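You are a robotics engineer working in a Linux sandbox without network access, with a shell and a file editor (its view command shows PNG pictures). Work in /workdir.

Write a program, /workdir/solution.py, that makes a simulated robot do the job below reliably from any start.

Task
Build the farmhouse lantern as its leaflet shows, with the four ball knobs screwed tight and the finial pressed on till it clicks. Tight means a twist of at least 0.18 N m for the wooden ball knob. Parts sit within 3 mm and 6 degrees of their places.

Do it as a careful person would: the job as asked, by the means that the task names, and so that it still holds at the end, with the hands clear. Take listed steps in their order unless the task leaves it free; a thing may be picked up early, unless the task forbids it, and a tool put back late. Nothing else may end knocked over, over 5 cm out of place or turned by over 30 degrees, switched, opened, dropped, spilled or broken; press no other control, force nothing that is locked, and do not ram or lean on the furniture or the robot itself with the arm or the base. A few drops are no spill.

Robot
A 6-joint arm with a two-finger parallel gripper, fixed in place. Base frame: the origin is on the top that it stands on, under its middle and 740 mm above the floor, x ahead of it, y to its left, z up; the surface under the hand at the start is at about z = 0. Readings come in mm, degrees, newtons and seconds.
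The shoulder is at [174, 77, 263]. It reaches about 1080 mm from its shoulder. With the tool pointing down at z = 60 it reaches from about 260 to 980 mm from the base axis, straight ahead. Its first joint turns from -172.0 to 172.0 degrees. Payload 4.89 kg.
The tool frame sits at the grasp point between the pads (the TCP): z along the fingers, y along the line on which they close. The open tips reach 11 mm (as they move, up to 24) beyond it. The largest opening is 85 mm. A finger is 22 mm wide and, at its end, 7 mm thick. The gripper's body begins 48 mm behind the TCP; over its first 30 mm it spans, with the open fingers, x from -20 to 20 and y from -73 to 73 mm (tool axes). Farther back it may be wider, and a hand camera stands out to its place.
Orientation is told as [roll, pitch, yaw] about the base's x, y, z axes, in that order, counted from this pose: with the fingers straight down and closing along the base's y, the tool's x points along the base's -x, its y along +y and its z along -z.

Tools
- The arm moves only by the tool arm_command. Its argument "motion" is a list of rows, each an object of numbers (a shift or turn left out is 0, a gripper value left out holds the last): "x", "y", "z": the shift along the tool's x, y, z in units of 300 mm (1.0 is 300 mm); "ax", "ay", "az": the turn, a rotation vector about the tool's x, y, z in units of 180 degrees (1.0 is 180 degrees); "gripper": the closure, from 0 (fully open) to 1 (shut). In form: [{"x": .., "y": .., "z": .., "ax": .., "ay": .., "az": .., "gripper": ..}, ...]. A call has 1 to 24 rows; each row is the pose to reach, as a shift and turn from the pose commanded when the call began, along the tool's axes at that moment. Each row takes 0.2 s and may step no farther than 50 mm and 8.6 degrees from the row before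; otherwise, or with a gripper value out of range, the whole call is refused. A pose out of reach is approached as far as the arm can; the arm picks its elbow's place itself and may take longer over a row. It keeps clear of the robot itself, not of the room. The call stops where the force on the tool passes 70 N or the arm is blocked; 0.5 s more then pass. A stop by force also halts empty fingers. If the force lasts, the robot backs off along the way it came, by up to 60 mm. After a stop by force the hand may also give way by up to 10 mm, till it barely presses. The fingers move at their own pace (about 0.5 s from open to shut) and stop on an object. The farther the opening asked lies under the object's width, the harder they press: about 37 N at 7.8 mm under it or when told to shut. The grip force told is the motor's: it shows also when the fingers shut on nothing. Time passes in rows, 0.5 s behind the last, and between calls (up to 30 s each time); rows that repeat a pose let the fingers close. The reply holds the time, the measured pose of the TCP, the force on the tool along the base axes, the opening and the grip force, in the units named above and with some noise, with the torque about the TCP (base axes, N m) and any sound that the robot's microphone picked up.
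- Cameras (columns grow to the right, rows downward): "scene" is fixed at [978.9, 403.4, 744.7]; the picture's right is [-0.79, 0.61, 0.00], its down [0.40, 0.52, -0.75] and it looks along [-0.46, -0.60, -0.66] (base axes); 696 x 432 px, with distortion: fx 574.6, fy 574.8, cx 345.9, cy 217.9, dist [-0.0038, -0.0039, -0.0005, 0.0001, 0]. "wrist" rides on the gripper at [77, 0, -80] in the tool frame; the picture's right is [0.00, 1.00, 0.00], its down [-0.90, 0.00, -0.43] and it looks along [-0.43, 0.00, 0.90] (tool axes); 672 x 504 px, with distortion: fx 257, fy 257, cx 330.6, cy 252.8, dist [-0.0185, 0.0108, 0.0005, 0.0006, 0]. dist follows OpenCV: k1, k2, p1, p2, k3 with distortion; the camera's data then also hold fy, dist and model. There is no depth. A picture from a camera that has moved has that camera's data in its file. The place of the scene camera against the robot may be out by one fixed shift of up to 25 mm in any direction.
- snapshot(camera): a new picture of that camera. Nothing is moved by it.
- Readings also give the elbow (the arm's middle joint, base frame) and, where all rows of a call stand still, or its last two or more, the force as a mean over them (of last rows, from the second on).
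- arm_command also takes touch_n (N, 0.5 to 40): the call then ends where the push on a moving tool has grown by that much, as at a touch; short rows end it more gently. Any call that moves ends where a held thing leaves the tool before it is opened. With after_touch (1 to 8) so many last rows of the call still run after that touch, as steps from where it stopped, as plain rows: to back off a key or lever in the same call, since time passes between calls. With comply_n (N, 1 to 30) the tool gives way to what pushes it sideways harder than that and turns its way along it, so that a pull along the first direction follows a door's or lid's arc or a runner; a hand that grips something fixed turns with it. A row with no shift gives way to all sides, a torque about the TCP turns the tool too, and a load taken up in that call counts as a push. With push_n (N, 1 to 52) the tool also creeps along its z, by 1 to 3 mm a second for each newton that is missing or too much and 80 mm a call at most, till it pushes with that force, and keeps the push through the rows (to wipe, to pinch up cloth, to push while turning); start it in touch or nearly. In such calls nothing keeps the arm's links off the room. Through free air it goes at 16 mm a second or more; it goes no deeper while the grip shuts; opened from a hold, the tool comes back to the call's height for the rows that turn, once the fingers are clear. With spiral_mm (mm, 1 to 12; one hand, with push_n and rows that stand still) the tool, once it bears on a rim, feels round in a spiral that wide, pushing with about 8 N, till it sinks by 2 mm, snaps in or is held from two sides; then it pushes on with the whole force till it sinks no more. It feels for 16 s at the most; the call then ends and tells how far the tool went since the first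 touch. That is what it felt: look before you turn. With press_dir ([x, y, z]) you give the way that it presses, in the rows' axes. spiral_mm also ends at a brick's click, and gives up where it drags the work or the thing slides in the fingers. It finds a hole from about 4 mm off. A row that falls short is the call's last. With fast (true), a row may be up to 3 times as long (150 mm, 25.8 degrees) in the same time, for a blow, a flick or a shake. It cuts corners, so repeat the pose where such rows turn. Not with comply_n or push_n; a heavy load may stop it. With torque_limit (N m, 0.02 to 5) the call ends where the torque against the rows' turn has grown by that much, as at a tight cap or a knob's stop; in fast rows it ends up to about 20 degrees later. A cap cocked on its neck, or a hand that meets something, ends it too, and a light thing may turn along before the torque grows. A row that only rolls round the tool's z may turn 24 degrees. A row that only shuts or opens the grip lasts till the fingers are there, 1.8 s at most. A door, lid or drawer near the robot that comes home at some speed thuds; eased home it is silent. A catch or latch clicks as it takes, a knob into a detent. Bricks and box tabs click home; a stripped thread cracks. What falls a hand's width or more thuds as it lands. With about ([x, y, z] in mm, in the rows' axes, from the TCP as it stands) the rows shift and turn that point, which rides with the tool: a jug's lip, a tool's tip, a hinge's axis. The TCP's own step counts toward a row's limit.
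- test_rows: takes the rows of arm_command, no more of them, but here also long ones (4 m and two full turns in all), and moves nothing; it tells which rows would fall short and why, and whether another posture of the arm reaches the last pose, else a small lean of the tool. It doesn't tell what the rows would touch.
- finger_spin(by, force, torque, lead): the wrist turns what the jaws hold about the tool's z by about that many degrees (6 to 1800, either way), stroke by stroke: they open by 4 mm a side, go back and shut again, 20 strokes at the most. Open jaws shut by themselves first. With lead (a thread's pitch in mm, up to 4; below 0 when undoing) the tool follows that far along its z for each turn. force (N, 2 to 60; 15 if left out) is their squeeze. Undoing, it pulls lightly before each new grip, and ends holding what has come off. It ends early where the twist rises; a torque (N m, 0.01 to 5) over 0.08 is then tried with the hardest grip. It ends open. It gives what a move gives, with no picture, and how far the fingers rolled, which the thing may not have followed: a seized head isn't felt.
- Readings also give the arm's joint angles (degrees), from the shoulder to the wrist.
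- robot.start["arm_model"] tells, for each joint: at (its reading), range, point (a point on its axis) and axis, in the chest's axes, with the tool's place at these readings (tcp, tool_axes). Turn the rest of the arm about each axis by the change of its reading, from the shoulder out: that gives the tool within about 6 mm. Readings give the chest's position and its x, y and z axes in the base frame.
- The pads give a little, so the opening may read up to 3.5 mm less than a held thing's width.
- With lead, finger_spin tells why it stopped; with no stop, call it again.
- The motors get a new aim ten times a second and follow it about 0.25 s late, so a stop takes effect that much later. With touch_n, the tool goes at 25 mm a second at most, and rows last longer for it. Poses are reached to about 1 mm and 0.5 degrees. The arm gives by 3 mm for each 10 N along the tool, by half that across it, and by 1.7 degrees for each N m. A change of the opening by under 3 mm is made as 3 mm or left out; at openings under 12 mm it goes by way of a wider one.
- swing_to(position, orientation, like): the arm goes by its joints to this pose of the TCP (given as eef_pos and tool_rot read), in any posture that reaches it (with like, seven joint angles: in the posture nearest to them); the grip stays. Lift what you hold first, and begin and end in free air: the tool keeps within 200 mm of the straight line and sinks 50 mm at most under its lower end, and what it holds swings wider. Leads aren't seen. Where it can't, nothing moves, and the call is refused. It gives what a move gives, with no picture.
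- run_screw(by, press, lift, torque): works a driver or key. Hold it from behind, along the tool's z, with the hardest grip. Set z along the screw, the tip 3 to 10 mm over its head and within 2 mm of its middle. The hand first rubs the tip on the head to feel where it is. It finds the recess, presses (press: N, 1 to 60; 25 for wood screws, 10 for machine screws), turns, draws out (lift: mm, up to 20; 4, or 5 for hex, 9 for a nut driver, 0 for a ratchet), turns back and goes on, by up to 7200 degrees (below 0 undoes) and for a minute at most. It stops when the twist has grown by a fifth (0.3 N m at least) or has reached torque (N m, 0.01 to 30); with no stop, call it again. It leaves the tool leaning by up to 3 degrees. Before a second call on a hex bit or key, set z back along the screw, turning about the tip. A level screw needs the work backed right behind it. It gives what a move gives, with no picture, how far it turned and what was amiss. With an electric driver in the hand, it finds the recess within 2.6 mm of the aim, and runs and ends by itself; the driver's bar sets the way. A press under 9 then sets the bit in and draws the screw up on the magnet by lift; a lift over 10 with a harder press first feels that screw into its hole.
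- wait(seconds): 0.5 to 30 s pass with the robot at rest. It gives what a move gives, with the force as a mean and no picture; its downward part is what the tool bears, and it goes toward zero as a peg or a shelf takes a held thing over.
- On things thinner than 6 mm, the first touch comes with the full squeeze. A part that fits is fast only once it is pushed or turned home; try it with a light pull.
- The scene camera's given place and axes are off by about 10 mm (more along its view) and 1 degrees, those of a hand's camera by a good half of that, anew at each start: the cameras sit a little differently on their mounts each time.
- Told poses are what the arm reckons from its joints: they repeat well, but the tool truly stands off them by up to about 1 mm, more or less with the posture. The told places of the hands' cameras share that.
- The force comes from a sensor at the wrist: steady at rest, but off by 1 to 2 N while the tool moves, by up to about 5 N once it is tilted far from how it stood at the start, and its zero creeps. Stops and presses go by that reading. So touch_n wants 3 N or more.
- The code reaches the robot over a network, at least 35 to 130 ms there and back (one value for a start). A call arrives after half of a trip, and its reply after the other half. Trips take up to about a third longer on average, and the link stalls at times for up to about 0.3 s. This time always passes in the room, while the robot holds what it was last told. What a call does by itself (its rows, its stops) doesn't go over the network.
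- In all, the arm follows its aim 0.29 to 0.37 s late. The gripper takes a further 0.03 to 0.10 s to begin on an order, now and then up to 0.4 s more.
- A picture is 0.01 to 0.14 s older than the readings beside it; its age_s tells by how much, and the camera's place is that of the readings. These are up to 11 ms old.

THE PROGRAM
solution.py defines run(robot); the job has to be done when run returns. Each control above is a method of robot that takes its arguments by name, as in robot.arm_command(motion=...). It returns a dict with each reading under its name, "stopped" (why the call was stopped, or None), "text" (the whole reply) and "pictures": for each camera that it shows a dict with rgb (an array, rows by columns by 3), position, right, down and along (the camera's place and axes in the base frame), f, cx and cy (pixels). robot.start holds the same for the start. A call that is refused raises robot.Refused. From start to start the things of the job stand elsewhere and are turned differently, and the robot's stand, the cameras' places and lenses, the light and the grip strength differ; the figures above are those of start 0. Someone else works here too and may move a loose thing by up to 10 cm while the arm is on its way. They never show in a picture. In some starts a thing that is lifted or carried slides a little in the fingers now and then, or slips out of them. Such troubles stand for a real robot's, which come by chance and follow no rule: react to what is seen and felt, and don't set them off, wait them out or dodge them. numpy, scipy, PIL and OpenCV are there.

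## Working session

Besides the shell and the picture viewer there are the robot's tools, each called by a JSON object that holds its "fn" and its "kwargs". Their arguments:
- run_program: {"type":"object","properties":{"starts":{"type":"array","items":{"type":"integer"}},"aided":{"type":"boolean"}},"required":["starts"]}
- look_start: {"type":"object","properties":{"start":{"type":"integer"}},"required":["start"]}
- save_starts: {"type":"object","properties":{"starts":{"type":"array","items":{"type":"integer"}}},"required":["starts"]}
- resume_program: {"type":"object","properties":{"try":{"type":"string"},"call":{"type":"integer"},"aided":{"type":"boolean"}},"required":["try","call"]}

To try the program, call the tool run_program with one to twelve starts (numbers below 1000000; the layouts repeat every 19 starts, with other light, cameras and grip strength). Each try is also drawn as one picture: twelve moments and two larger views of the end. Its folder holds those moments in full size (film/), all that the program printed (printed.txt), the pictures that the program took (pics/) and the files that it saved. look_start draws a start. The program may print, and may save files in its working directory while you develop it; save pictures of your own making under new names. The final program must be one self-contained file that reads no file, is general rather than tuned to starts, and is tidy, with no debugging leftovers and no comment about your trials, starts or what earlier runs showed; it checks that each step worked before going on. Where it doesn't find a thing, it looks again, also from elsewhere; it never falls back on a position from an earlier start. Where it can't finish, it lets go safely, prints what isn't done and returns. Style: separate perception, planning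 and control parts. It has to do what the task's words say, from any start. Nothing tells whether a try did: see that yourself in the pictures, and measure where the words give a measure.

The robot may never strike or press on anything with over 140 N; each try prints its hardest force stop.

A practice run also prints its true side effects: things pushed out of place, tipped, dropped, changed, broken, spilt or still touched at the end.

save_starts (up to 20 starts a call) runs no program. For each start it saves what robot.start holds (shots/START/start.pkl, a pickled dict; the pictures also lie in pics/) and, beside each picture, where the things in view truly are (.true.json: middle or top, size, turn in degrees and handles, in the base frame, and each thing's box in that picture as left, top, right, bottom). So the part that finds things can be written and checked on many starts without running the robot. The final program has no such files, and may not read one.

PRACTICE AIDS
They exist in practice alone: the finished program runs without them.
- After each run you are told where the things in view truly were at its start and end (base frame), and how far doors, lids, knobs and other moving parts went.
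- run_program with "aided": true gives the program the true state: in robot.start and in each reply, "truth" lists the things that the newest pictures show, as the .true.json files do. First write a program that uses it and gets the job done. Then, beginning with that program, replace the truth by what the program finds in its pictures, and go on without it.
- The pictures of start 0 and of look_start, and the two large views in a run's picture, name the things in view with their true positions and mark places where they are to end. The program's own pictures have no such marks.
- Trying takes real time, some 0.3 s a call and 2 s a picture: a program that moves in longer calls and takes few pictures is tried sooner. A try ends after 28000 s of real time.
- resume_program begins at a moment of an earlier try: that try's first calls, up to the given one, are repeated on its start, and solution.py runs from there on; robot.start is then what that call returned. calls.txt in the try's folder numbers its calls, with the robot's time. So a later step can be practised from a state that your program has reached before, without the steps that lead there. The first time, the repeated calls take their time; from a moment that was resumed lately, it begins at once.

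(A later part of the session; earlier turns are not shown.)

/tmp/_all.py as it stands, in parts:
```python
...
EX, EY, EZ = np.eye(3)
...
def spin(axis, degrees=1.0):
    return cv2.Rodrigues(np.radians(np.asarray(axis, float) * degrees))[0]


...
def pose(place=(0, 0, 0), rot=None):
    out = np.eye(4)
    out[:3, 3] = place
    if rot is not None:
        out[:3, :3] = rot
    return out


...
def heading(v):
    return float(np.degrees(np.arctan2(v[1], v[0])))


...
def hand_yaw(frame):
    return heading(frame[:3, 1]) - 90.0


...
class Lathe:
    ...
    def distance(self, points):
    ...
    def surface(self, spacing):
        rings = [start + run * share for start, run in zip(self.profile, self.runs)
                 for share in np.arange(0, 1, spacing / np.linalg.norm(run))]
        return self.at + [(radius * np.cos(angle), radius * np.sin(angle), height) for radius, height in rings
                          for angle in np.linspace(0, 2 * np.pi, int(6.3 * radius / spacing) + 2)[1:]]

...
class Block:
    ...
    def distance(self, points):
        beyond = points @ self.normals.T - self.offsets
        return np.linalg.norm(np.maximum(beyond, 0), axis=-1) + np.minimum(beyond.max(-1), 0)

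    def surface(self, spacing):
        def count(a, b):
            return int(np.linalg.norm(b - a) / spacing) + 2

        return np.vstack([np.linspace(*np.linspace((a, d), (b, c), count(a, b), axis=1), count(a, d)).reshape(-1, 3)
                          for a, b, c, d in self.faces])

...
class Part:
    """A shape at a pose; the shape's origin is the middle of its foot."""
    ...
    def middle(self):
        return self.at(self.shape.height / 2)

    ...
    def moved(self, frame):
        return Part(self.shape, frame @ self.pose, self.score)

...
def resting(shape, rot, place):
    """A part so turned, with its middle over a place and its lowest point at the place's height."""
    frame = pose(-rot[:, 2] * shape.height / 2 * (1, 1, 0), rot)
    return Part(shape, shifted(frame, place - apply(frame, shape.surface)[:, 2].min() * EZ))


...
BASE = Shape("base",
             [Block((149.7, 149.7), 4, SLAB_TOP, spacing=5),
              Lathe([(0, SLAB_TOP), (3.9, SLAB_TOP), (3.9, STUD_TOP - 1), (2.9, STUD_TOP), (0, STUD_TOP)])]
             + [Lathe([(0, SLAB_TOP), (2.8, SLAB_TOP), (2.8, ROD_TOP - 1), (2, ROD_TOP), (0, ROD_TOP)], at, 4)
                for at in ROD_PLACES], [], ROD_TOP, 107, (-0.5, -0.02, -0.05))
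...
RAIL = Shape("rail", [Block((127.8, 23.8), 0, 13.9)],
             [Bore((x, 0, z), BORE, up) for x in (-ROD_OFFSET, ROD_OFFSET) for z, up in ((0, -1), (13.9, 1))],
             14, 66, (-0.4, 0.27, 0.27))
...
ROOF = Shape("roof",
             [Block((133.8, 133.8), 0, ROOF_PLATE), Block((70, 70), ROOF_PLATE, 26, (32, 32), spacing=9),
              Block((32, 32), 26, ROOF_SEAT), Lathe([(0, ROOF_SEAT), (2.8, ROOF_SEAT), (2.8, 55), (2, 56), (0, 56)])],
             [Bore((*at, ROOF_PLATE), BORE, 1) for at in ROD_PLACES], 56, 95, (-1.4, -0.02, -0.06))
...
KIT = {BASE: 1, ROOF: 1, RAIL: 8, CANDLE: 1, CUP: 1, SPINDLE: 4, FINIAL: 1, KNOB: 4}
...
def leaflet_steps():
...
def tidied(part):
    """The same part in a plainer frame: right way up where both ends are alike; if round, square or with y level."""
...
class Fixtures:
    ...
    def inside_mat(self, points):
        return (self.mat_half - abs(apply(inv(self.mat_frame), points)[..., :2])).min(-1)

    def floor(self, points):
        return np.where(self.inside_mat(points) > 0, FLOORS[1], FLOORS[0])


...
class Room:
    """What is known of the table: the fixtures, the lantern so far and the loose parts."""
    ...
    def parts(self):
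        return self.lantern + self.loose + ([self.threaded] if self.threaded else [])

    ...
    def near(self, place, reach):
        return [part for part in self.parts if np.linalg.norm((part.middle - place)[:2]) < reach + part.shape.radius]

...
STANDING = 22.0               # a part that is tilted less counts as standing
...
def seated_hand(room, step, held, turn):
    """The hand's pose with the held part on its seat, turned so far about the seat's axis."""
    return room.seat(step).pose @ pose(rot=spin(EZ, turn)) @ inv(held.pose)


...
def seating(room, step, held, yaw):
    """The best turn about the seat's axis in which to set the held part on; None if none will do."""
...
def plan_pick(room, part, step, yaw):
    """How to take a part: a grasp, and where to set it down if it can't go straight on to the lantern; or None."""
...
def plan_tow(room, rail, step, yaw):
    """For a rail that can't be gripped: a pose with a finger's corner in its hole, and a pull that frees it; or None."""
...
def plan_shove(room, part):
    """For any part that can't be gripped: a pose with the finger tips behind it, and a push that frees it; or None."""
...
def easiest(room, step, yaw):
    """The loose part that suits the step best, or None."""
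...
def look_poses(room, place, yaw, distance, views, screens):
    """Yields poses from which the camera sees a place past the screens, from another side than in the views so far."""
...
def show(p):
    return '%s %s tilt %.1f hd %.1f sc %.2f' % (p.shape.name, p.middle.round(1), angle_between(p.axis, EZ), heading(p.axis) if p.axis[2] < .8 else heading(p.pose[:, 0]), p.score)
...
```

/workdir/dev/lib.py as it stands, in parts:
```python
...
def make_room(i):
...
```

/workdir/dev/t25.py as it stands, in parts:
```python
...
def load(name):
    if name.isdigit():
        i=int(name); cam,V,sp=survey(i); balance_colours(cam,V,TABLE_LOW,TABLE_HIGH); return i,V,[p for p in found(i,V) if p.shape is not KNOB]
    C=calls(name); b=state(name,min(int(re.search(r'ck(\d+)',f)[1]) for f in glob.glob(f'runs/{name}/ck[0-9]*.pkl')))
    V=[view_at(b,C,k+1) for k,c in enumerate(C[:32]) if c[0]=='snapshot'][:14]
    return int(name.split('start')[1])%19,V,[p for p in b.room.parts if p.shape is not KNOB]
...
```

{"fn": "run_program", "kwargs": {"starts": [96,97,98,99,100,101,102,103,104,105]}}

```text
start 96: the program ran to its end; ended at 1544 s after 668 calls; force stops 0; side effects: none; picture: runs/030_start96/film.png
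truly, at the start (base frame, mm): slate lantern base middle [430.0, -255.0, 98.0], turned -180.0 degrees; candle cup middle [558.0, -431.0, 20.0], turned -153.0 degrees; flameless candle middle [389.0, -440.0, 51.0], turned 45.0 degrees; lantern rail middle [245.0, -170.0, 16.0], turned -178.0 degrees; lantern rail middle [763.0, -121.0, 15.0], turned 81.0 degrees; lantern rail middle [269.0, -212.0, 16.0], turned -3.0 degrees; lantern rail middle [612.0, -167.0, 16.0], turned 160.0 degrees; white spindle middle [278.0, -455.0, 49.0], turned -44.0 degrees; white spindle middle [692.0, -414.0, 49.0], turned -123.0 degrees; white spindle middle [186.0, -452.0, 49.0], turned 64.0 degrees; white spindle middle [469.0, -360.0, 49.0], turned 29.0 degrees; lantern rail middle [245.0, -284.0, 16.0], turned -180.0 degrees; lantern rail middle [615.0, -284.0, 16.0], turned 176.0 degrees; lantern rail middle [245.0, -341.0, 16.0], turned 179.0 degrees; lantern rail middle [615.0, -341.0, 16.0], turned 175.0 degrees; lantern roof middle [64.0, -365.0, 37.0], turned 53.0 degrees
truly, at the end (base frame, mm): slate lantern base middle [429.0, -255.0, 98.0], turned 180.0 degrees; candle cup middle [429.0, -256.0, 42.0], turned -153.0 degrees; flameless candle middle [429.0, -255.0, 85.0], turned 45.0 degrees; lantern rail middle [429.0, -305.0, 160.0], turned 180.0 degrees; lantern rail middle [379.0, -256.0, 146.0], turned 90.0 degrees; lantern rail middle [429.0, -206.0, 160.0], turned 0.0 degrees; lantern rail middle [479.0, -256.0, 52.0], turned 89.0 degrees; white spindle middle [378.0, -205.0, 99.0], turned -44.0 degrees; white spindle middle [478.0, -306.0, 99.0], turned 64.0 degrees; white spindle middle [479.0, -206.0, 99.0], turned 29.0 degrees; lantern rail middle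 [478.0, -256.0, 146.0], turned 90.0 degrees; lantern rail middle [430.0, -206.0, 38.0], turned 180.0 degrees; lantern rail middle [429.0, -306.0, 38.0], turned 180.0 degrees; lantern rail middle [379.0, -255.0, 52.0], turned 90.0 degrees; lantern roof middle [429.0, -255.0, 195.0], turned 90.0 degrees; wooden ball knob middle [479.0, -206.0, 190.0], turned -10.0 degrees
Trouble with part 4: the rail was missed.
The lantern is built.

start 97: the program ran to its end; ended at 1712 s after 802 calls; force stops 0; side effects: none; picture: runs/030_start97/film.png
truly, at the start (base frame, mm): slate lantern base middle [418.0, -205.0, 98.0], turned -70.0 degrees; candle cup middle [467.0, -437.0, 20.0], turned -4.0 degrees; flameless candle middle [436.0, -359.0, 51.0], turned 79.0 degrees; lantern rail middle [245.0, -170.0, 16.0], turned -178.0 degrees; lantern rail middle [647.0, -148.0, 16.0], turned 42.0 degrees; lantern rail middle [245.0, -227.0, 16.0], turned -179.0 degrees; lantern rail middle [615.0, -227.0, 16.0], turned 177.0 degrees; white spindle middle [314.0, -403.0, 49.0], turned 13.0 degrees; white spindle middle [680.0, -420.0, 49.0], turned -152.0 degrees; white spindle middle [237.0, -456.0, 49.0], turned 154.0 degrees; white spindle middle [588.0, -455.0, 49.0], turned -20.0 degrees; lantern rail middle [245.0, -284.0, 16.0], turned -180.0 degrees; lantern rail middle [615.0, -284.0, 16.0], turned 176.0 degrees; lantern rail middle [245.0, -341.0, 16.0], turned 179.0 degrees; lantern rail middle [615.0, -341.0, 16.0], turned 175.0 degrees; lantern roof middle [27.0, -400.0, 37.0], turned 83.0 degrees
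truly, at the end (base frame, mm): slate lantern base middle [418.0, -205.0, 98.0], turned -70.0 degrees; candle cup middle [417.0, -205.0, 42.0], turned -5.0 degrees; flameless candle middle [418.0, -205.0, 85.0], turned 86.0 degrees; lantern rail middle [400.0, -157.0, 160.0], turned -160.0 degrees; lantern rail middle [370.0, -222.0, 52.0], turned -70.0 degrees; lantern rail middle [435.0, -251.0, 160.0], turned -160.0 degrees; lantern rail middle [464.0, -188.0, 52.0], turned 110.0 degrees; white spindle middle [353.0, -175.0, 99.0], turned 18.0 degrees; white spindle middle [448.0, -140.0, 99.0], turned -147.0 degrees; white spindle middle [387.0, -269.0, 99.0], turned 158.0 degrees; white spindle middle [481.0, -235.0, 99.0], turned -15.0 degrees; lantern rail middle [465.0, -188.0, 146.0], turned 110.0 degrees; lantern rail middle [400.0, -158.0, 38.0], turned -160.0 degrees; lantern rail middle [434.0, -252.0, 38.0], turned -160.0 degrees; lantern roof middle [417.0, -205.0, 195.0], turned 110.0 degrees; wooden ball knob middle [388.0, -269.0, 190.0], turned 59.0 degrees
Trouble with part 2: the candle slipped out of the fingers.
Trouble with part 3: the fingers met something on the way to the rail.
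Trouble with part 11: the rail slipped out of the fingers.
The lantern is built.

start 98: the program ran to its end; ended at 1565 s after 646 calls; force stops 0; side effects: none; picture: runs/030_start98/film.png
truly, at the start (base frame, mm): slate lantern base middle [457.0, -186.0, 98.0], turned -93.0 degrees; candle cup middle [496.0, -403.0, 20.0], turned -73.0 degrees; flameless candle middle [385.0, -410.0, 51.0], turned -180.0 degrees; lantern rail middle [275.0, -113.0, 7.0], turned -4.0 degrees; lantern rail middle [614.0, -229.0, 16.0], turned -93.0 degrees; lantern rail middle [264.0, -195.0, 16.0], turned -143.0 degrees; lantern rail middle [604.0, -34.0, 7.0], turned 176.0 degrees; white spindle middle [320.0, -417.0, 49.0], turned 8.0 degrees; white spindle middle [604.0, -396.0, 49.0], turned 69.0 degrees; white spindle middle [138.0, -299.0, 49.0], turned 129.0 degrees; white spindle middle [633.0, -462.0, 49.0], turned -17.0 degrees; lantern rail middle [245.0, -284.0, 16.0], turned -180.0 degrees; lantern rail middle [419.0, -316.0, 16.0], turned 11.0 degrees; lantern rail middle [245.0, -341.0, 16.0], turned 179.0 degrees; lantern rail middle [690.0, -375.0, 16.0], turned -85.0 degrees; lantern roof middle [53.0, -421.0, 37.0], turned -157.0 degrees
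truly, at the end (base frame, mm): slate lantern base middle [456.0, -185.0, 98.0], turned -93.0 degrees; candle cup middle [456.0, -186.0, 42.0], turned -76.0 degrees; flameless candle middle [456.0, -185.0, 85.0], turned -168.0 degrees; lantern rail middle [505.0, -188.0, 160.0], turned 86.0 degrees; lantern rail middle [406.0, -182.0, 38.0], turned -93.0 degrees; lantern rail middle [406.0, -182.0, 160.0], turned -93.0 degrees; lantern rail middle [458.0, -135.0, 146.0], turned 176.0 degrees; white spindle middle [409.0, -132.0, 99.0], turned 4.0 degrees; white spindle middle [502.0, -238.0, 99.0], turned 65.0 degrees; white spindle middle [508.0, -138.0, 99.0], turned -21.0 degrees; lantern rail middle [452.0, -235.0, 52.0], turned 177.0 degrees; lantern rail middle [459.0, -136.0, 52.0], turned -3.0 degrees; lantern rail middle [452.0, -236.0, 146.0], turned 176.0 degrees; lantern rail middle [505.0, -188.0, 38.0], turned -94.0 degrees; lantern roof middle [455.0, -186.0, 195.0], turned 177.0 degrees; wooden ball knob middle [409.0, -132.0, 190.0], turned 51.0 degrees
Trouble with part 11: the rail was missed.
The lantern is built.

start 99: the program ran to its end; ended at 1577 s after 672 calls; force stops 0; side effects: none; picture: runs/030_start99/film.png
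truly, at the start (base frame, mm): slate lantern base middle [437.0, -246.0, 98.0], turned -180.0 degrees; candle cup middle [482.0, -401.0, 20.0], turned -180.0 degrees; flameless candle middle [392.0, -401.0, 51.0], turned -180.0 degrees; lantern rail middle [286.0, -122.0, 16.0], turned 39.0 degrees; lantern rail middle [756.0, -172.0, 16.0], turned -3.0 degrees; lantern rail middle [274.0, -216.0, 16.0], turned 5.0 degrees; lantern rail middle [622.0, -217.0, 16.0], turned 177.0 degrees; white spindle middle [322.0, -435.0, 49.0], turned -54.0 degrees; white spindle middle [552.0, -442.0, 49.0], turned -51.0 degrees; white spindle middle [228.0, -455.0, 49.0], turned 74.0 degrees; white spindle middle [653.0, -450.0, 49.0], turned 111.0 degrees; lantern rail middle [97.0, -318.0, 16.0], turned -16.0 degrees; lantern rail middle [622.0, -274.0, 16.0], turned 176.0 degrees; lantern rail middle [247.0, -371.0, 16.0], turned 177.0 degrees; lantern rail middle [662.0, -357.0, 16.0], turned -137.0 degrees; lantern roof middle [84.0, -439.0, 37.0], turned 90.0 degrees
truly, at the end (base frame, mm): slate lantern base middle [436.0, -245.0, 98.0], turned 180.0 degrees; candle cup middle [436.0, -245.0, 42.0], turned -180.0 degrees; flameless candle middle [436.0, -245.0, 85.0], turned -179.0 degrees; lantern rail middle [436.0, -294.0, 160.0], turned 0.0 degrees; lantern rail middle [486.0, -245.0, 52.0], turned -90.0 degrees; lantern rail middle [486.0, -245.0, 146.0], turned 90.0 degrees; lantern rail middle [436.0, -295.0, 38.0], turned 180.0 degrees; white spindle middle [486.0, -195.0, 99.0], turned -54.0 degrees; white spindle middle [486.0, -295.0, 99.0], turned -52.0 degrees; white spindle middle [385.0, -195.0, 99.0], turned 111.0 degrees; lantern rail middle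 [436.0, -195.0, 160.0], turned 0.0 degrees; lantern rail middle [436.0, -195.0, 38.0], turned 180.0 degrees; lantern rail middle [386.0, -245.0, 146.0], turned 90.0 degrees; lantern rail middle [387.0, -245.0, 52.0], turned -90.0 degrees; lantern roof middle [436.0, -245.0, 195.0], turned 90.0 degrees; wooden ball knob middle [486.0, -195.0, 190.0], turned -25.0 degrees
Trouble with part 3: the rail is not gripped where it should be.
The lantern is built.

start 100: the program ran to its end; ended at 1637 s after 655 calls; force stops 0; side effects: none; picture: runs/030_start100/film.png
truly, at the start (base frame, mm): slate lantern base middle [430.0, -255.0, 98.0], turned -180.0 degrees; candle cup middle [686.0, -432.0, 20.0], turned -88.0 degrees; flameless candle middle [407.0, -425.0, 51.0], turned 149.0 degrees; lantern rail middle [262.0, -117.0, 13.0], turned 18.0 degrees; lantern rail middle [593.0, -52.0, 7.0], turned -85.0 degrees; lantern rail middle [245.0, -227.0, 16.0], turned -179.0 degrees; lantern rail middle [713.0, -49.0, 7.0], turned 36.0 degrees; white spindle middle [291.0, -401.0, 49.0], turned 5.0 degrees; white spindle middle [528.0, -402.0, 49.0], turned 164.0 degrees; white spindle middle [226.0, -330.0, 49.0], turned -55.0 degrees; white spindle middle [589.0, -460.0, 49.0], turned 86.0 degrees; lantern rail middle [245.0, -284.0, 16.0], turned -180.0 degrees; lantern rail middle [615.0, -284.0, 16.0], turned 176.0 degrees; lantern rail middle [170.0, -388.0, 16.0], turned -87.0 degrees; lantern rail middle [615.0, -341.0, 16.0], turned 175.0 degrees; lantern roof middle [-12.0, -360.0, 36.0], turned 113.0 degrees
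truly, at the end (base frame, mm): slate lantern base middle [428.0, -254.0, 98.0], turned -180.0 degrees; candle cup middle [429.0, -255.0, 42.0], turned -88.0 degrees; flameless candle middle [429.0, -255.0, 85.0], turned 119.0 degrees; lantern rail middle [429.0, -304.0, 160.0], turned 0.0 degrees; lantern rail middle [379.0, -255.0, 52.0], turned -90.0 degrees; lantern rail middle [428.0, -204.0, 160.0], turned -180.0 degrees; lantern rail middle [478.0, -254.0, 146.0], turned 90.0 degrees; white spindle middle [377.0, -204.0, 99.0], turned 8.0 degrees; white spindle middle [479.0, -204.0, 99.0], turned -54.0 degrees; white spindle middle [479.0, -304.0, 99.0], turned 86.0 degrees; lantern rail middle [428.0, -204.0, 38.0], turned -180.0 degrees; lantern rail middle [478.0, -254.0, 52.0], turned -90.0 degrees; lantern rail middle [429.0, -305.0, 38.0], turned 180.0 degrees; lantern roof middle [429.0, -254.0, 195.0], turned 90.0 degrees; wooden ball knob middle [478.0, -204.0, 190.0], turned 157.0 degrees; wooden ball knob middle [378.0, -304.0, 190.0], turned 114.0 degrees
Trouble with part 20: the finial slipped out of the fingers.
The lantern is built.

start 101: the program ran to its end; ended at 1782 s after 808 calls; force stops 0; side effects: none; picture: runs/030_start101/film.png
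truly, at the start (base frame, mm): slate lantern base middle [495.0, -128.0, 96.0], turned -9.0 degrees; candle cup middle [525.0, -410.0, 20.0], turned 180.0 degrees; flameless candle middle [440.0, -452.0, 51.0], turned 83.0 degrees; lantern rail middle [357.0, -133.0, 16.0], turned -84.0 degrees; lantern rail middle [665.0, -170.0, 16.0], turned 178.0 degrees; lantern rail middle [295.0, -227.0, 16.0], turned -179.0 degrees; lantern rail middle [686.0, -71.0, 7.0], turned -4.0 degrees; white spindle middle [439.0, -372.0, 49.0], turned 178.0 degrees; white spindle middle [741.0, -437.0, 49.0], turned 56.0 degrees; white spindle middle [262.0, -464.0, 49.0], turned -71.0 degrees; white spindle middle [608.0, -408.0, 49.0], turned 88.0 degrees; lantern rail middle [295.0, -284.0, 16.0], turned 180.0 degrees; lantern rail middle [623.0, -263.0, 16.0], turned -168.0 degrees; lantern rail middle [309.0, -372.0, 16.0], turned -88.0 degrees; lantern rail middle [665.0, -341.0, 16.0], turned 175.0 degrees; lantern roof middle [110.0, -385.0, 37.0], turned 87.0 degrees
truly, at the end (base frame, mm): slate lantern base middle [494.0, -119.0, 95.0], turned -8.0 degrees; candle cup middle [495.0, -123.0, 40.0], turned -163.0 degrees; flameless candle middle [495.0, -119.0, 82.0], turned 89.0 degrees; lantern rail middle [445.0, -116.0, 35.0], turned -98.0 degrees; lantern rail middle [487.0, -171.0, 54.0], turned 172.0 degrees; lantern rail middle [501.0, -74.0, 45.0], turned 172.0 degrees; lantern rail middle [487.0, -163.0, 147.0], turned -8.0 degrees; white spindle middle [537.0, -175.0, 101.0], turned -176.0 degrees; white spindle middle [453.0, -63.0, 91.0], turned 63.0 degrees; white spindle middle [551.0, -77.0, 93.0], turned 95.0 degrees; lantern rail middle [544.0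, -120.0, 157.0], turned -99.0 degrees; lantern rail middle [544.0, -130.0, 36.0], turned -98.0 degrees; lantern rail middle [502.0, -66.0, 139.0], turned 172.0 degrees; lantern roof middle [495.0, -110.0, 192.0], turned 82.0 degrees; wooden ball knob middle [551.0, -69.0, 183.0], turned 82.0 degrees; wooden ball knob middle [438.0, -153.0, 190.0], turned -126.0 degrees
Trouble with part 8: the spindle is not firmly on its seat.
Trouble with part 15: the roof slipped out of the fingers.
Trouble with part 16: the knob does not get tight.
Trouble with part 19: the knob was missed.
The lantern is built.

start 102: the program ran to its end; ended at 1492 s after 612 calls; force stops 0; side effects: none; picture: runs/030_start102/film.png
truly, at the start (base frame, mm): slate lantern base middle [419.0, -163.0, 97.0], turned -175.0 degrees; candle cup middle [475.0, -410.0, 20.0], turned 180.0 degrees; flameless candle middle [596.0, -277.0, 51.0], turned 102.0 degrees; lantern rail middle [245.0, -170.0, 16.0], turned -178.0 degrees; lantern rail middle [609.0, -91.0, 13.0], turned 105.0 degrees; lantern rail middle [245.0, -227.0, 16.0], turned -179.0 degrees; lantern rail middle [720.0, -206.0, 16.0], turned -174.0 degrees; white spindle middle [362.0, -283.0, 49.0], turned 36.0 degrees; white spindle middle [557.0, -468.0, 49.0], turned -93.0 degrees; white spindle middle [580.0, -389.0, 49.0], turned -74.0 degrees; lantern rail middle [250.0, -276.0, 16.0], turned -10.0 degrees; lantern rail middle [436.0, -333.0, 16.0], turned -6.0 degrees; lantern rail middle [245.0, -341.0, 16.0], turned 179.0 degrees; lantern rail middle [615.0, -341.0, 16.0], turned 175.0 degrees; lantern roof middle [56.0, -348.0, 37.0], turned -147.0 degrees; wooden ball knob middle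 [563.0, 8.0, 15.0], turned 147.0 degrees
truly, at the end (base frame, mm): slate lantern base middle [418.0, -161.0, 97.0], turned -176.0 degrees; candle cup middle [418.0, -162.0, 41.0], turned -176.0 degrees; flameless candle middle [418.0, -160.0, 84.0], turned 103.0 degrees; lantern rail middle [421.0, -210.0, 160.0], turned -176.0 degrees; lantern rail middle [469.0, -159.0, 51.0], turned 94.0 degrees; lantern rail middle [415.0, -110.0, 157.0], turned -176.0 degrees; lantern rail middle [369.0, -165.0, 51.0], turned -86.0 degrees; white spindle middle [464.0, -108.0, 96.0], turned 42.0 degrees; white spindle middle [471.0, -207.0, 99.0], turned -88.0 degrees; white spindle middle [365.0, -115.0, 97.0], turned -68.0 degrees; lantern rail middle [469.0, -157.0, 145.0], turned -86.0 degrees; lantern rail middle [415.0, -113.0, 36.0], turned 3.0 degrees; lantern rail middle [422.0, -212.0, 38.0], turned -176.0 degrees; lantern rail middle [368.0, -163.0, 145.0], turned 94.0 degrees; lantern roof middle [418.0, -158.0, 194.0], turned -176.0 degrees; wooden ball knob middle [472.0, -205.0, 190.0], turned 166.0 degrees
The lantern is built.

start 103: the program ran to its end; ended at 1584 s after 648 calls; force stops 0; side effects: none; picture: runs/030_start103/film.png
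truly, at the start (base frame, mm): slate lantern base middle [433.0, -116.0, 95.0], turned -74.0 degrees; candle cup middle [474.0, -410.0, 20.0], turned -180.0 degrees; flameless candle middle [381.0, -431.0, 51.0], turned 51.0 degrees; lantern rail middle [251.0, -132.0, 16.0], turned 77.0 degrees; lantern rail middle [763.0, -146.0, 16.0], turned 107.0 degrees; lantern rail middle [244.0, -227.0, 16.0], turned -179.0 degrees; lantern rail middle [693.0, -143.0, 16.0], turned -97.0 degrees; white spindle middle [313.0, -400.0, 49.0], turned -98.0 degrees; white spindle middle [472.0, -283.0, 49.0], turned -175.0 degrees; white spindle middle [229.0, -395.0, 49.0], turned -151.0 degrees; white spindle middle [353.0, -307.0, 49.0], turned 123.0 degrees; lantern rail middle [244.0, -284.0, 16.0], turned -180.0 degrees; lantern rail middle [614.0, -284.0, 16.0], turned 176.0 degrees; lantern rail middle [244.0, -341.0, 16.0], turned 179.0 degrees; lantern rail middle [614.0, -341.0, 16.0], turned 175.0 degrees; lantern roof middle [22.0, -363.0, 37.0], turned -4.0 degrees
truly, at the end (base frame, mm): slate lantern base middle [433.0, -113.0, 95.0], turned -75.0 degrees; candle cup middle [432.0, -117.0, 39.0], turned 150.0 degrees; flameless candle middle [432.0, -113.0, 82.0], turned 55.0 degrees; lantern rail middle [445.0, -156.0, 160.0], turned 15.0 degrees; lantern rail middle [481.0, -103.0, 48.0], turned 105.0 degrees; lantern rail middle [419.0, -60.0, 153.0], turned -165.0 degrees; lantern rail middle [384.0, -122.0, 144.0], turned -75.0 degrees; white spindle middle [371.0, -78.0, 93.0], turned -98.0 degrees; white spindle middle [494.0, -148.0, 99.0], turned -174.0 degrees; white spindle middle [469.0, -52.0, 91.0], turned 122.0 degrees; lantern rail middle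 [419.0, -70.0, 31.0], turned -165.0 degrees; lantern rail middle [446.0, -165.0, 39.0], turned -165.0 degrees; lantern rail middle [481.0, -97.0, 142.0], turned 105.0 degrees; lantern rail middle [384.0, -129.0, 50.0], turned 105.0 degrees; lantern roof middle [432.0, -105.0, 191.0], turned 15.0 degrees; wooden ball knob middle [468.0, -45.0, 182.0], turned 112.0 degrees
Trouble with part 4: the rail was missed.
The lantern is built.

start 104: the program ran to its end; ended at 1479 s after 604 calls; force stops 0; side effects: none; picture: runs/030_start104/film.png
truly, at the start (base frame, mm): slate lantern base middle [429.0, -254.0, 98.0], turned -180.0 degrees; candle cup middle [474.0, -409.0, 20.0], turned -180.0 degrees; flameless candle middle [397.0, -419.0, 51.0], turned 20.0 degrees; lantern rail middle [244.0, -170.0, 16.0], turned -178.0 degrees; lantern rail middle [721.0, -44.0, 7.0], turned -4.0 degrees; lantern rail middle [244.0, -227.0, 16.0], turned -179.0 degrees; lantern rail middle [614.0, -226.0, 16.0], turned 177.0 degrees; white spindle middle [277.0, -455.0, 49.0], turned -42.0 degrees; white spindle middle [564.0, -419.0, 49.0], turned -180.0 degrees; white spindle middle [105.0, -448.0, 49.0], turned 67.0 degrees; white spindle middle [682.0, -416.0, 49.0], turned -143.0 degrees; lantern rail middle [244.0, -284.0, 16.0], turned -180.0 degrees; lantern rail middle [614.0, -283.0, 16.0], turned 176.0 degrees; lantern rail middle [201.0, -333.0, 16.0], turned -9.0 degrees; lantern rail middle [614.0, -340.0, 16.0], turned 175.0 degrees; lantern roof middle [-10.0, -362.0, 36.0], turned -12.0 degrees
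truly, at the end (base frame, mm): slate lantern base middle [429.0, -254.0, 98.0], turned 179.0 degrees; candle cup middle [429.0, -255.0, 42.0], turned 149.0 degrees; flameless candle middle [429.0, -255.0, 85.0], turned 22.0 degrees; lantern rail middle [429.0, -304.0, 160.0], turned 179.0 degrees; lantern rail middle [480.0, -256.0, 52.0], turned -91.0 degrees; lantern rail middle [430.0, -205.0, 160.0], turned 179.0 degrees; lantern rail middle [429.0, -305.0, 38.0], turned 179.0 degrees; white spindle middle [378.0, -304.0, 99.0], turned -42.0 degrees; white spindle middle [480.0, -205.0, 99.0], turned 179.0 degrees; white spindle middle [479.0, -305.0, 99.0], turned 66.0 degrees; white spindle middle [379.0, -204.0, 99.0], turned -144.0 degrees; lantern rail middle [379.0, -254.0, 146.0], turned 90.0 degrees; lantern rail middle [430.0, -205.0, 38.0], turned 179.0 degrees; lantern rail middle [479.0, -255.0, 146.0], turned -91.0 degrees; lantern rail middle [380.0, -254.0, 52.0], turned 89.0 degrees; lantern roof middle [430.0, -254.0, 195.0], turned -1.0 degrees
The lantern is built.

start 105: the program ran to its end; ended at 1611 s after 652 calls; force stops 0; side effects: none; picture: runs/030_start105/film.png
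truly, at the start (base frame, mm): slate lantern base middle [429.0, -254.0, 98.0], turned -180.0 degrees; candle cup middle [457.0, -381.0, 20.0], turned 12.0 degrees; flameless candle middle [384.0, -409.0, 51.0], turned -180.0 degrees; lantern rail middle [318.0, -105.0, 13.0], turned 136.0 degrees; lantern rail middle [594.0, -160.0, 16.0], turned 4.0 degrees; lantern rail middle [244.0, -227.0, 16.0], turned -179.0 degrees; lantern rail middle [614.0, -226.0, 16.0], turned 177.0 degrees; white spindle middle [276.0, -451.0, 49.0], turned -9.0 degrees; white spindle middle [545.0, -389.0, 49.0], turned -151.0 degrees; white spindle middle [198.0, -428.0, 49.0], turned 155.0 degrees; white spindle middle [599.0, -459.0, 49.0], turned 14.0 degrees; lantern rail middle [244.0, -284.0, 16.0], turned -180.0 degrees; lantern rail middle [614.0, -283.0, 16.0], turned 176.0 degrees; lantern rail middle [244.0, -341.0, 16.0], turned 179.0 degrees; lantern rail middle [649.0, -375.0, 16.0], turned -146.0 degrees; lantern roof middle [51.0, -356.0, 37.0], turned -50.0 degrees
truly, at the end (base frame, mm): slate lantern base middle [429.0, -253.0, 98.0], turned 180.0 degrees; candle cup middle [429.0, -254.0, 42.0], turned 26.0 degrees; flameless candle middle [430.0, -254.0, 85.0], turned -165.0 degrees; lantern rail middle [430.0, -204.0, 160.0], turned 179.0 degrees; lantern rail middle [379.0, -253.0, 146.0], turned 90.0 degrees; lantern rail middle [479.0, -254.0, 146.0], turned -90.0 degrees; lantern rail middle [479.0, -254.0, 52.0], turned 89.0 degrees; white spindle middle [379.0, -204.0, 99.0], turned -10.0 degrees; white spindle middle [479.0, -204.0, 99.0], turned -151.0 degrees; white spindle middle [479.0, -304.0, 99.0], turned 13.0 degrees; lantern rail middle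 [430.0, -204.0, 38.0], turned 179.0 degrees; lantern rail middle [429.0, -303.0, 38.0], turned 180.0 degrees; lantern rail middle [379.0, -253.0, 52.0], turned 89.0 degrees; lantern rail middle [429.0, -303.0, 160.0], turned 179.0 degrees; lantern roof middle [429.0, -253.0, 195.0], turned -91.0 degrees; wooden ball knob middle [479.0, -304.0, 190.0], turned -89.0 degrees
Trouble with part 11: the rail was missed.
The lantern is built.
```

View /workdir/runs/030_start101/film.png

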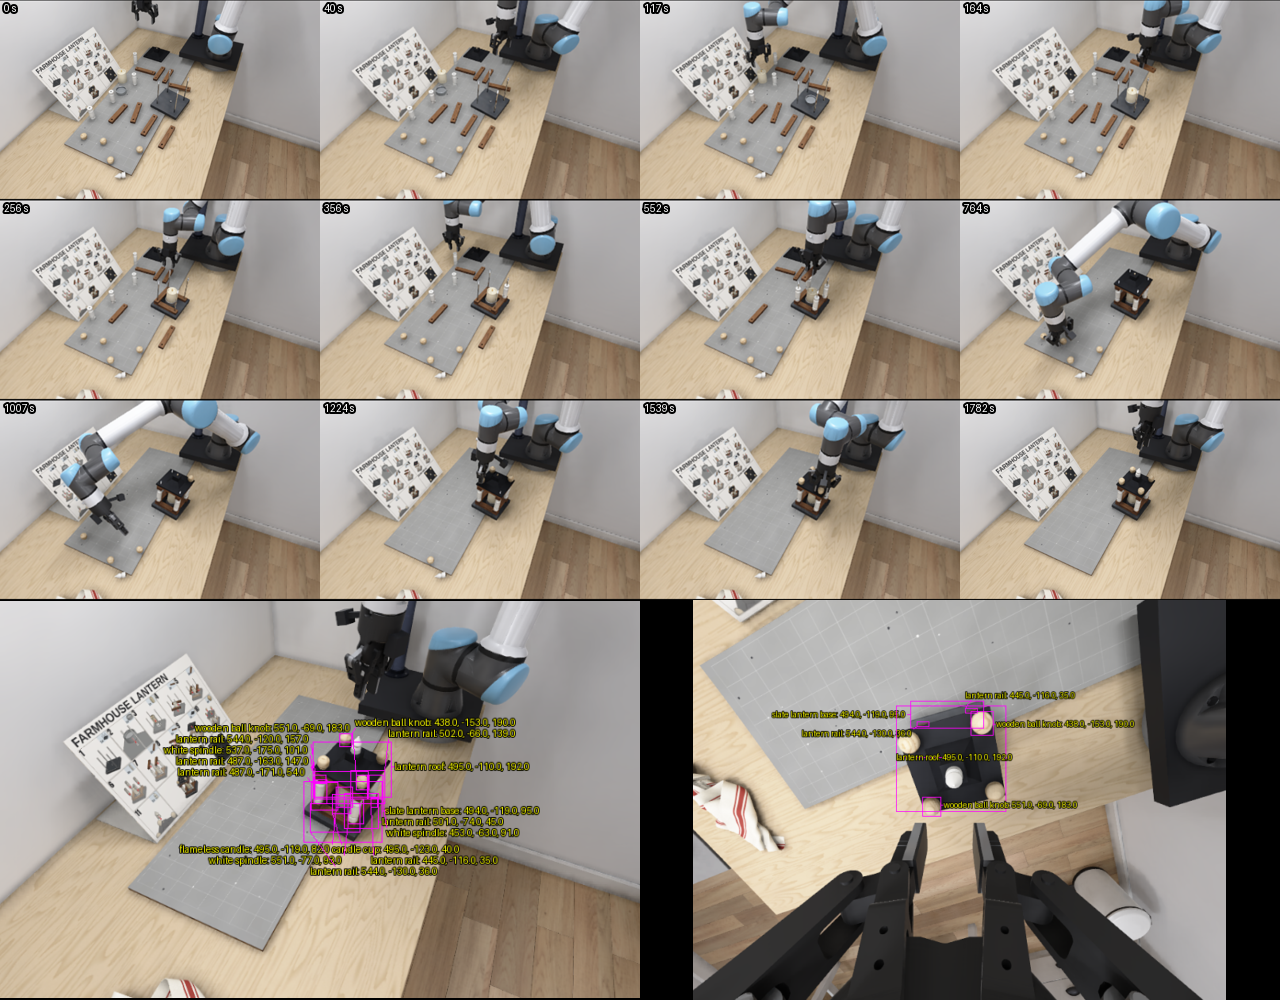

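```bash
cd /workdir; grep -n "TROUBLE\|=====" runs/030_start101/log.txt | sed -n '14,26p' | cut -c1-100; awk -F'[][]' '/===== 15/{f=1} /===== 16/{f=0} f' runs/030_start101/log.txt | sed 's/  */ /g' | grep -v "rows .* 85.3" | cut -c1-260 | tail -42
```

```text
346:[406] ===== 12 rail [  0.  50. 144.] clock 592.3
367:[430] ===== 13 rail [  0. -50. 144.] clock 626.1
388:[454] ===== 14 roof [  0.   0. 158.] clock 658.8
401:[470] TROUBLE the roof slipped out of the fingers
434:[519] ===== 15 knob [ 50.  50. 166.] clock 744.3
459:[547] TROUBLE the knob does not get tight
477:[577] ===== 16 knob [-50.  50. 166.] clock 999.4
505:[608] ===== 17 knob [-50. -50. 166.] clock 1191.0
533:[639] ===== 18 knob [ 50. -50. 166.] clock 1391.5
545:[655] TROUBLE the knob was missed
587:[712] ===== 19 finial [  0.   0. 206.] clock 1642.7
[519] ===== 15 knob [ 50. 50. 166.] clock 744.3
[528] examine knob [ 832.2 -311.3 23.2] tilt 0.0 hd -0.0 sc 0.74 -> knob [ 832.6 -311.6 23.8] tilt 0.0 hd -0.0 sc 0.62 3
[528] plan knob [ 832.6 -311.6 23.8] tilt 0.0 hd -0.0 sc 0.62 merit 14 lean 0 None
[530] rows 9 46 {} [ 832.9 -311.9 113.1] err [ 0.28 -0.33 0.1 0.14 -0.24 -0. ] F [0.6, 0.5, 0.2] op 46.5 None 
[531] pregrasp knob [ 832.6 -311.6 23.8] tilt 0.0 hd -0.0 sc 0.62 -> knob [ 832.8 -311.7 23.5] tilt 0.1 hd 0.0 sc 0.58
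[532] rows 3 None {} [ 832.9 -312.3 77.7] err [ 0.04 -0.61 -0.04 -0.09 0.2 -0. ] F [0.9, 0.6, -0.3] op 46.5 None 
[533] rows 5 None {'touch_n': 5} [ 832.6 -311.6 43. ] err [-0.23 0.12 0.26 -0.09 0.2 -0. ] F [1.0, 0.4, 0.1] op 46.5 None 
[534] rows 2 0 {} [ 832.5 -311.7 42.9] err [-0.27 -0.01 0.1 -0.04 0.1 -0. ] F [1.0, 0.3, -0.2] op 28.0 None 
[535] gripped 0.49 28.0 [-1.22 0.11 0.87]
[536] rows 4 None {} [ 832.6 -311.8 67.7] err [-0.17 -0.11 -0.1 -0.04 0.1 -0. ] F [0.9, 0.3, -0.5] op 28.0 None 
[538] rows 20 None {} [452.7 -63.3 247.3] err [-0.39 -0.2 -1. 0.05 -0.2 -0.34] F [1.1, 0.5, -0.3] op 28.0 None 
[539] rows 3 None {} [452.8 -63.1 248.2] err [-0.29 0. -0.1 0.06 -0.2 0.16] F [1.1, 0.8, -0.5] op 28.0 None 
[540] pin 0.70 [ 0.23 0.5 -0. ]
[540] sight held 0.64 [ 0.51 0.31 33.37] [ 0.36 0.31 -1. ] [0.03 0.02 0. ] base 0.57 [ 0.27 0.29 -0.53] [ 0.21 0.07 -0.02]
[541] rows 4 None {} [452.8 -64.7 219.9] err [-0.38 -0.01 -0.19 -0.14 -0.24 0.18] F [1.3, 0.9, 0.3] op 28.0 None 
[542] rows 5 None {'touch_n': 5} [452.9 -64.3 209.6] err [-0.21 1.22 8.49 -0.14 -0.24 0.28] F [1.1, 1.0, 0.6] op 28.0 stopped in row 4: the force on the tool changed by as much as was asked; the commanded pose now lies on the row's line, as far along as the to
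[542] left 6.54 rise 12.0 short 0 [0.74 0.22 6.54]
[543] spin 1440 0.26 [452.7 -64.5 207.5] -178.81 F [0.9, 0.7, -0.4] M [-0.08, 0.12, -0.04] op 41.6 None ['fingers rolled: 1010.0', 'strokes: 7']
[544] rows 3 None {} [453. -65.5 207.3] err [-0.13 -0.26 -0.23 0. -0.17 0.02] F [0.9, 1.1, -0.6] op 41.6 None 
[545] spin 1440 0.26 [451.7 -62.8 208. ] -178.5 F [0.6, 1.0, -0.8] M [-0.16, 0.09, -0.02] op 41.6 None ['fingers rolled: 900.0', 'strokes: 6']
[546] rows 3 None {} [453.7 -65.1 208.1] err [ 0.56 0.12 -0. -0.3 -0.19 0.01] F [1.0, 1.2, -0.7] op 41.6 None 
[547] spin 1440 0.26 [450.6 -56.4 221.1] 1.41 F [0.8, 0.7, -0.3] M [-0.11, 0.12, -0.03] op 0.0 the grip shut on nothing ['fingers rolled: 180.0', 'strokes: 2']
[547] TROUBLE the knob does not get tight
[548] rows 2 10.0 {} [450.6 -56.4 221.1] err [0. 0. 0. 0. 0. 0.] F [0.8, 0.8, -0.6] op 10.8 None 
[549] rows 6 None {} [450.5 -56.2 291.1] err [-0.29 -0.5 0.01 0. 0. 0. ] F [1.0, 0.6, -1.2] op 10.8 None 
[561] lantern base [ 494.4 -126.8 95.2] tilt 2.5 hd 81.0 sc 0.63 -> base [ 494. -120.8 95.3] tilt 5.1 hd 81.2 sc 0.64 4
[570] placed 0.74 [-0.3 0.42 0.48] 1.29
[572] rows 10 46 {} [452.9 -47.9 271.2] err [-0.12 0.04 0.29 0.06 -0.23 -0.06] F [0.8, 1.0, -1.0] op 45.8 None 
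[573] rows 8 None {'touch_n': 5} [452.3 -54.2 202.3] err [-0.41 -0.12 0.64 -0.15 0.3 -0.07] F [1.0, 0.9, -1.0] op 45.8 None 
[574] spin 1440 0.26 [452. -53.7 201.9] -23.96 F [0.6, 1.2, -0.8] M [-0.21, 0.08, -0.02] op 41.6 the twist at the wrist rose to the torque asked for ['fingers rolled: 221.0', 'strokes: 4']
[575] rows 2 42 {} [452. -53.7 201.9] err [0. 0. 0. 0. 0. 0.] F [0.9, 0.6, -1.1] op 41.6 None 
[576] rows 5 None {} [452.2 -47.4 271.8] err [-0.1 -0.1 0.19 0. 0. 0. ] F [0.7, 1.2, -1.1] op 41.6 None 
[577] placed 0.87 [0.29 1. 0.06] 0.83
```

{"fn": "look_start", "kwargs": {"start": 6}}

```text
clock: 0.0
eef_pos: [596.6, -2.1, 363.7]
tool_rot: [0.0, 0.0, 0.0]
force: [0.0, 0.0, 0.0]
moment: [0.0, 0.0, 0.0]
opening: 85.1
finger_force: 0.1
joint angles: [-14.7, 5.0, 0.0, 96.9, 101.9, 90.0, -14.7]
elbow: [95.9, -3.0, 685.9]
chest position: [-1.1, -0.1, 263.2]
chest axes: [[1.0, 0.0009, 0.0], [-0.0009, 1.0, 0.0], [0.0, 0.0, 1.0]]
pictures: runs/031_start6/pics/000_scene.png, runs/031_start6/pics/000_wrist.png
```

View /workdir/runs/031_start6/pics/000_scene.png

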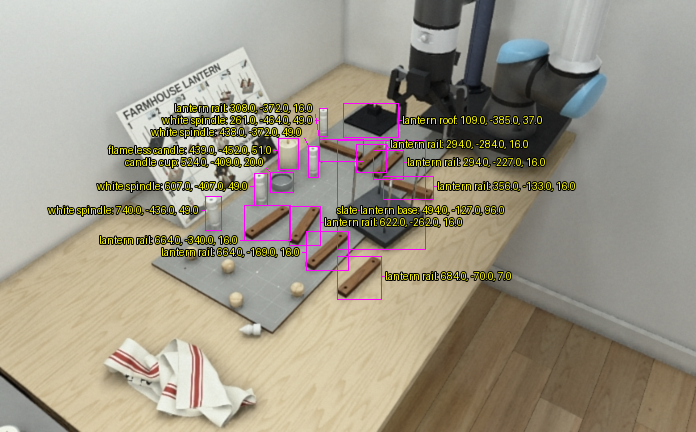

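```bash
cd /workdir && ls runs/031_start6/pics/ start0/pics; python -c "
import json
d=json.load(open('shots/6/pics/000_scene.true.json'))
print([k for k in d]); print(d['things'][0]); print({k:v for k,v in d.items() if k!='things'})"; ls v | head -50
```

```text
runs/031_start6/pics/:
000_scene.json
000_scene.png
000_wrist.json
000_wrist.png

start0/pics:
000_scene.json
000_scene.png
000_wrist.json
000_wrist.png
['time_s', 'things']
{'name': 'slate lantern base', 'centre': [494.0, -127.0, 96.0], 'size': [150.0, 150.0, 178.0], 'yaw': -9.0, 'tilt': 3, 'foot_top_z': [3.0, 189.0], 'box': [337, 140, 425, 249]}
{'time_s': 0.0}
a.png
b.png
m0.png
m1.png
m2.png
```

```bash
cd /workdir && export OMP_NUM_THREADS=1 OPENBLAS_NUM_THREADS=1; cat > /tmp/a.py <<'E'
import glob,pickle,re,numpy as np,collections
T=collections.defaultdict(list)
for d in sorted(glob.glob('/workdir/runs/02[23478]_*')+glob.glob('/workdir/runs/030_*')):
    ck=sorted(glob.glob(d+'/ck[0-9]*.pkl'),key=lambda f:int(re.findall(r'ck(\d+)',f)[0]))
    if not ck: continue
    t=[np.degrees(np.arccos(pickle.load(open(c,'rb'))[1][1][2,2])) for c in (ck[0],ck[-1])]
    T[int(d.split('start')[1])%19].append('%.1f>%.1f'%tuple(t))
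for k in sorted(T): print(k,*T[k])
E
python /tmp/a.py
```

```text
0 3.3>3.1 3.3>3.2 3.2>3.2
1 0.0>0.2 0.0>0.1 0.1>0.2
2 0.1>0.1 0.0>0.1 0.1>0.3 0.0>0.1
3 0.1>0.4 0.2>0.1 0.1>0.1 0.0>0.2
4 0.0>0.2 0.1>0.2 0.0>0.2 0.2>0.3
5 0.0>0.4 0.1>0.1 0.1>0.1 0.1>0.1
6 2.7>4.9 2.8>5.3 2.7>5.0
7 1.5>1.5 1.4>1.2 1.5>1.5
8 4.7>4.5 4.5>4.5 4.5>4.5
9 0.1>0.3 0.1>0.2 0.0>0.0
10 0.0>0.1 0.2>0.4 0.1>0.0
11 0.1>0.1 0.0>0.1 0.1>0.2
12 4.2>4.2 4.4>4.1 4.4>4.3
13 0.2>0.5 0.2>0.1 0.1>0.2
14 0.3>0.5 0.1>0.4 0.1>0.2 0.0>0.3
15 4.4>4.7 4.3>4.6 4.3>4.5
16 0.1>0.1 0.1>0.2 0.0>0.3
17 2.8>3.1 2.9>3.2 2.7>3.1
18 0.0>0.1 0.1>0.2 0.1>0.3
```

```bash
cd /workdir && cat > dev/t43.py <<'E'
exec(open('/workdir/dev/lib.py').read())
rooms=[make_room(i) for i in range(19)]
pool={s:[p for r in rooms for p in [r.base]+r.loose if p.shape is s] for s in KIT}
def layout(seed):
    rng=np.random.default_rng(seed); r0=rooms[rng.integers(19)]; fx=r0.fixtures
    hard=np.vstack([Room.STAND,fx.points[fx.points[:,2]>9.1]]); parts=[]
    for s,n in KIT.items():
        for _ in range(n):
            while True:
                p=pool[s][rng.integers(len(pool[s]))]
                xy=p.middle[:2]+rng.normal(0,22,2); yaw=rng.uniform(0,360) if rng.random()<.7 else 0
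                rot=p.pose[:3,:3] if p.tilt>30 else spin(EZ,heading(p.pose[:3,0]))
                q=resting(s,spin(EZ,yaw)@rot,np.r_[xy,0]); q=q.moved(pose(float(fx.floor(q.middle))*EZ))
                if fx.floor(q.middle)==0 and fx.inside_mat(q.surface[q.surface[:,2]<9]).max()>0: 
                    if s in (RAIL,ROOF,BASE): q=q.moved(pose(9*EZ))
                    else: continue
                if q.distance(hard).min()>5 and all(q.distance(o.surface).min()>8 for o in parts if np.linalg.norm((o.middle-q.middle)[:2])<220): break
            q.score=.8; parts.append(tidied(q))
    return Room(r0.chain,fx,parts)
if __name__=='__main__':
  for i in range(int(sys.argv[1]),int(sys.argv[2])):
    room=layout(i)
    out=[];t=time.time();yaw=0
    for step in leaflet_steps():
        m='';hand=None
        for k in range(5):
            p=easiest(room,step,yaw)
            n=len(list(itertools.islice(look_poses(room,p.middle,yaw,125,[],[q for q in room.near(p.middle,150) if q is not p]),2)))
            if n<2: m+='LOOK%d'%n
            plan=plan_pick(room,p,step,yaw)
            if not plan:
                tow=(p.shape is RAIL and p.tilt<STANDING and plan_tow(room,p,step,yaw)); m+='TOW' if tow else ''
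                if not tow: tow=plan_shove(room,p); m+='SHOVE' if tow else ''
                room.loose.remove(p)
                if tow: room.loose.append(tow[2]); continue
                m+='NOPLAN(%s)'%show(p);break
            room.loose.remove(p)
            g,d=plan
            if not d: hand=g.hand; break
            m+='>'
            if p.shape is RAIL: d=resting(RAIL,spin(EZ,heading(d.pose[:,0])),d.middle*(1,1,0)+9*EZ)
            d.score=.8;room.loose.append(tidied(d))
        else: m+='LOOP'; room.loose.pop()
        if hand is not None:
            hp=Part(step.shape,inv(hand)); tool=seated_hand(room,step,hp,seating(room,step,hp,yaw)); yaw=hand_yaw(tool)
        if m.strip('>') or len(m)>2: out.append('%d:'%len(room.built)+step.shape.name[:2]+m)
        room.built.append(step)
    print(i,'%.0fs'%(time.time()-t),room.base.middle[:2].round(),*out,flush=True)
E
export OMP_NUM_THREADS=1 OPENBLAS_NUM_THREADS=1; (timeout 1500 python dev/t43.py 0 30 > /tmp/a.txt 2>&1 & timeout 1500 python dev/t43.py 30 60 > /tmp/b.txt 2>&1; wait; cat /tmp/a.txt /tmp/b.txt | awk 'NF>5 || /:/' | cut -c1-250; cat /tmp/a.txt /tmp/b.txt | wc -l)
```

```text
Still running in the background as job /tmp/bash_jobs.1000/8b2b2292f933 (pid 7839).
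```

```bash
cat /tmp/bash_jobs.1000/8b2b2292f933/stdout
```

```text
10 58s [ 413. -272.] 13:raTOW>
18 54s [ 394. -148.] 12:raTOW
28 33s [ 433. -260.] 11:raTOW
42 39s [ 344. -234.] 12:raTOW>
47 52s [ 369. -292.] 13:raTOW> 19:fiSHOVE>
49 41s [ 525. -122.] 13:raTOW
50 44s [ 356. -236.] 13:raSHOVESHOVESHOVESHOVESHOVELOOP
55 516s [366. -96.] 8:sp>>>>>LOOP 17:kn>>>>>LOOP
56
```

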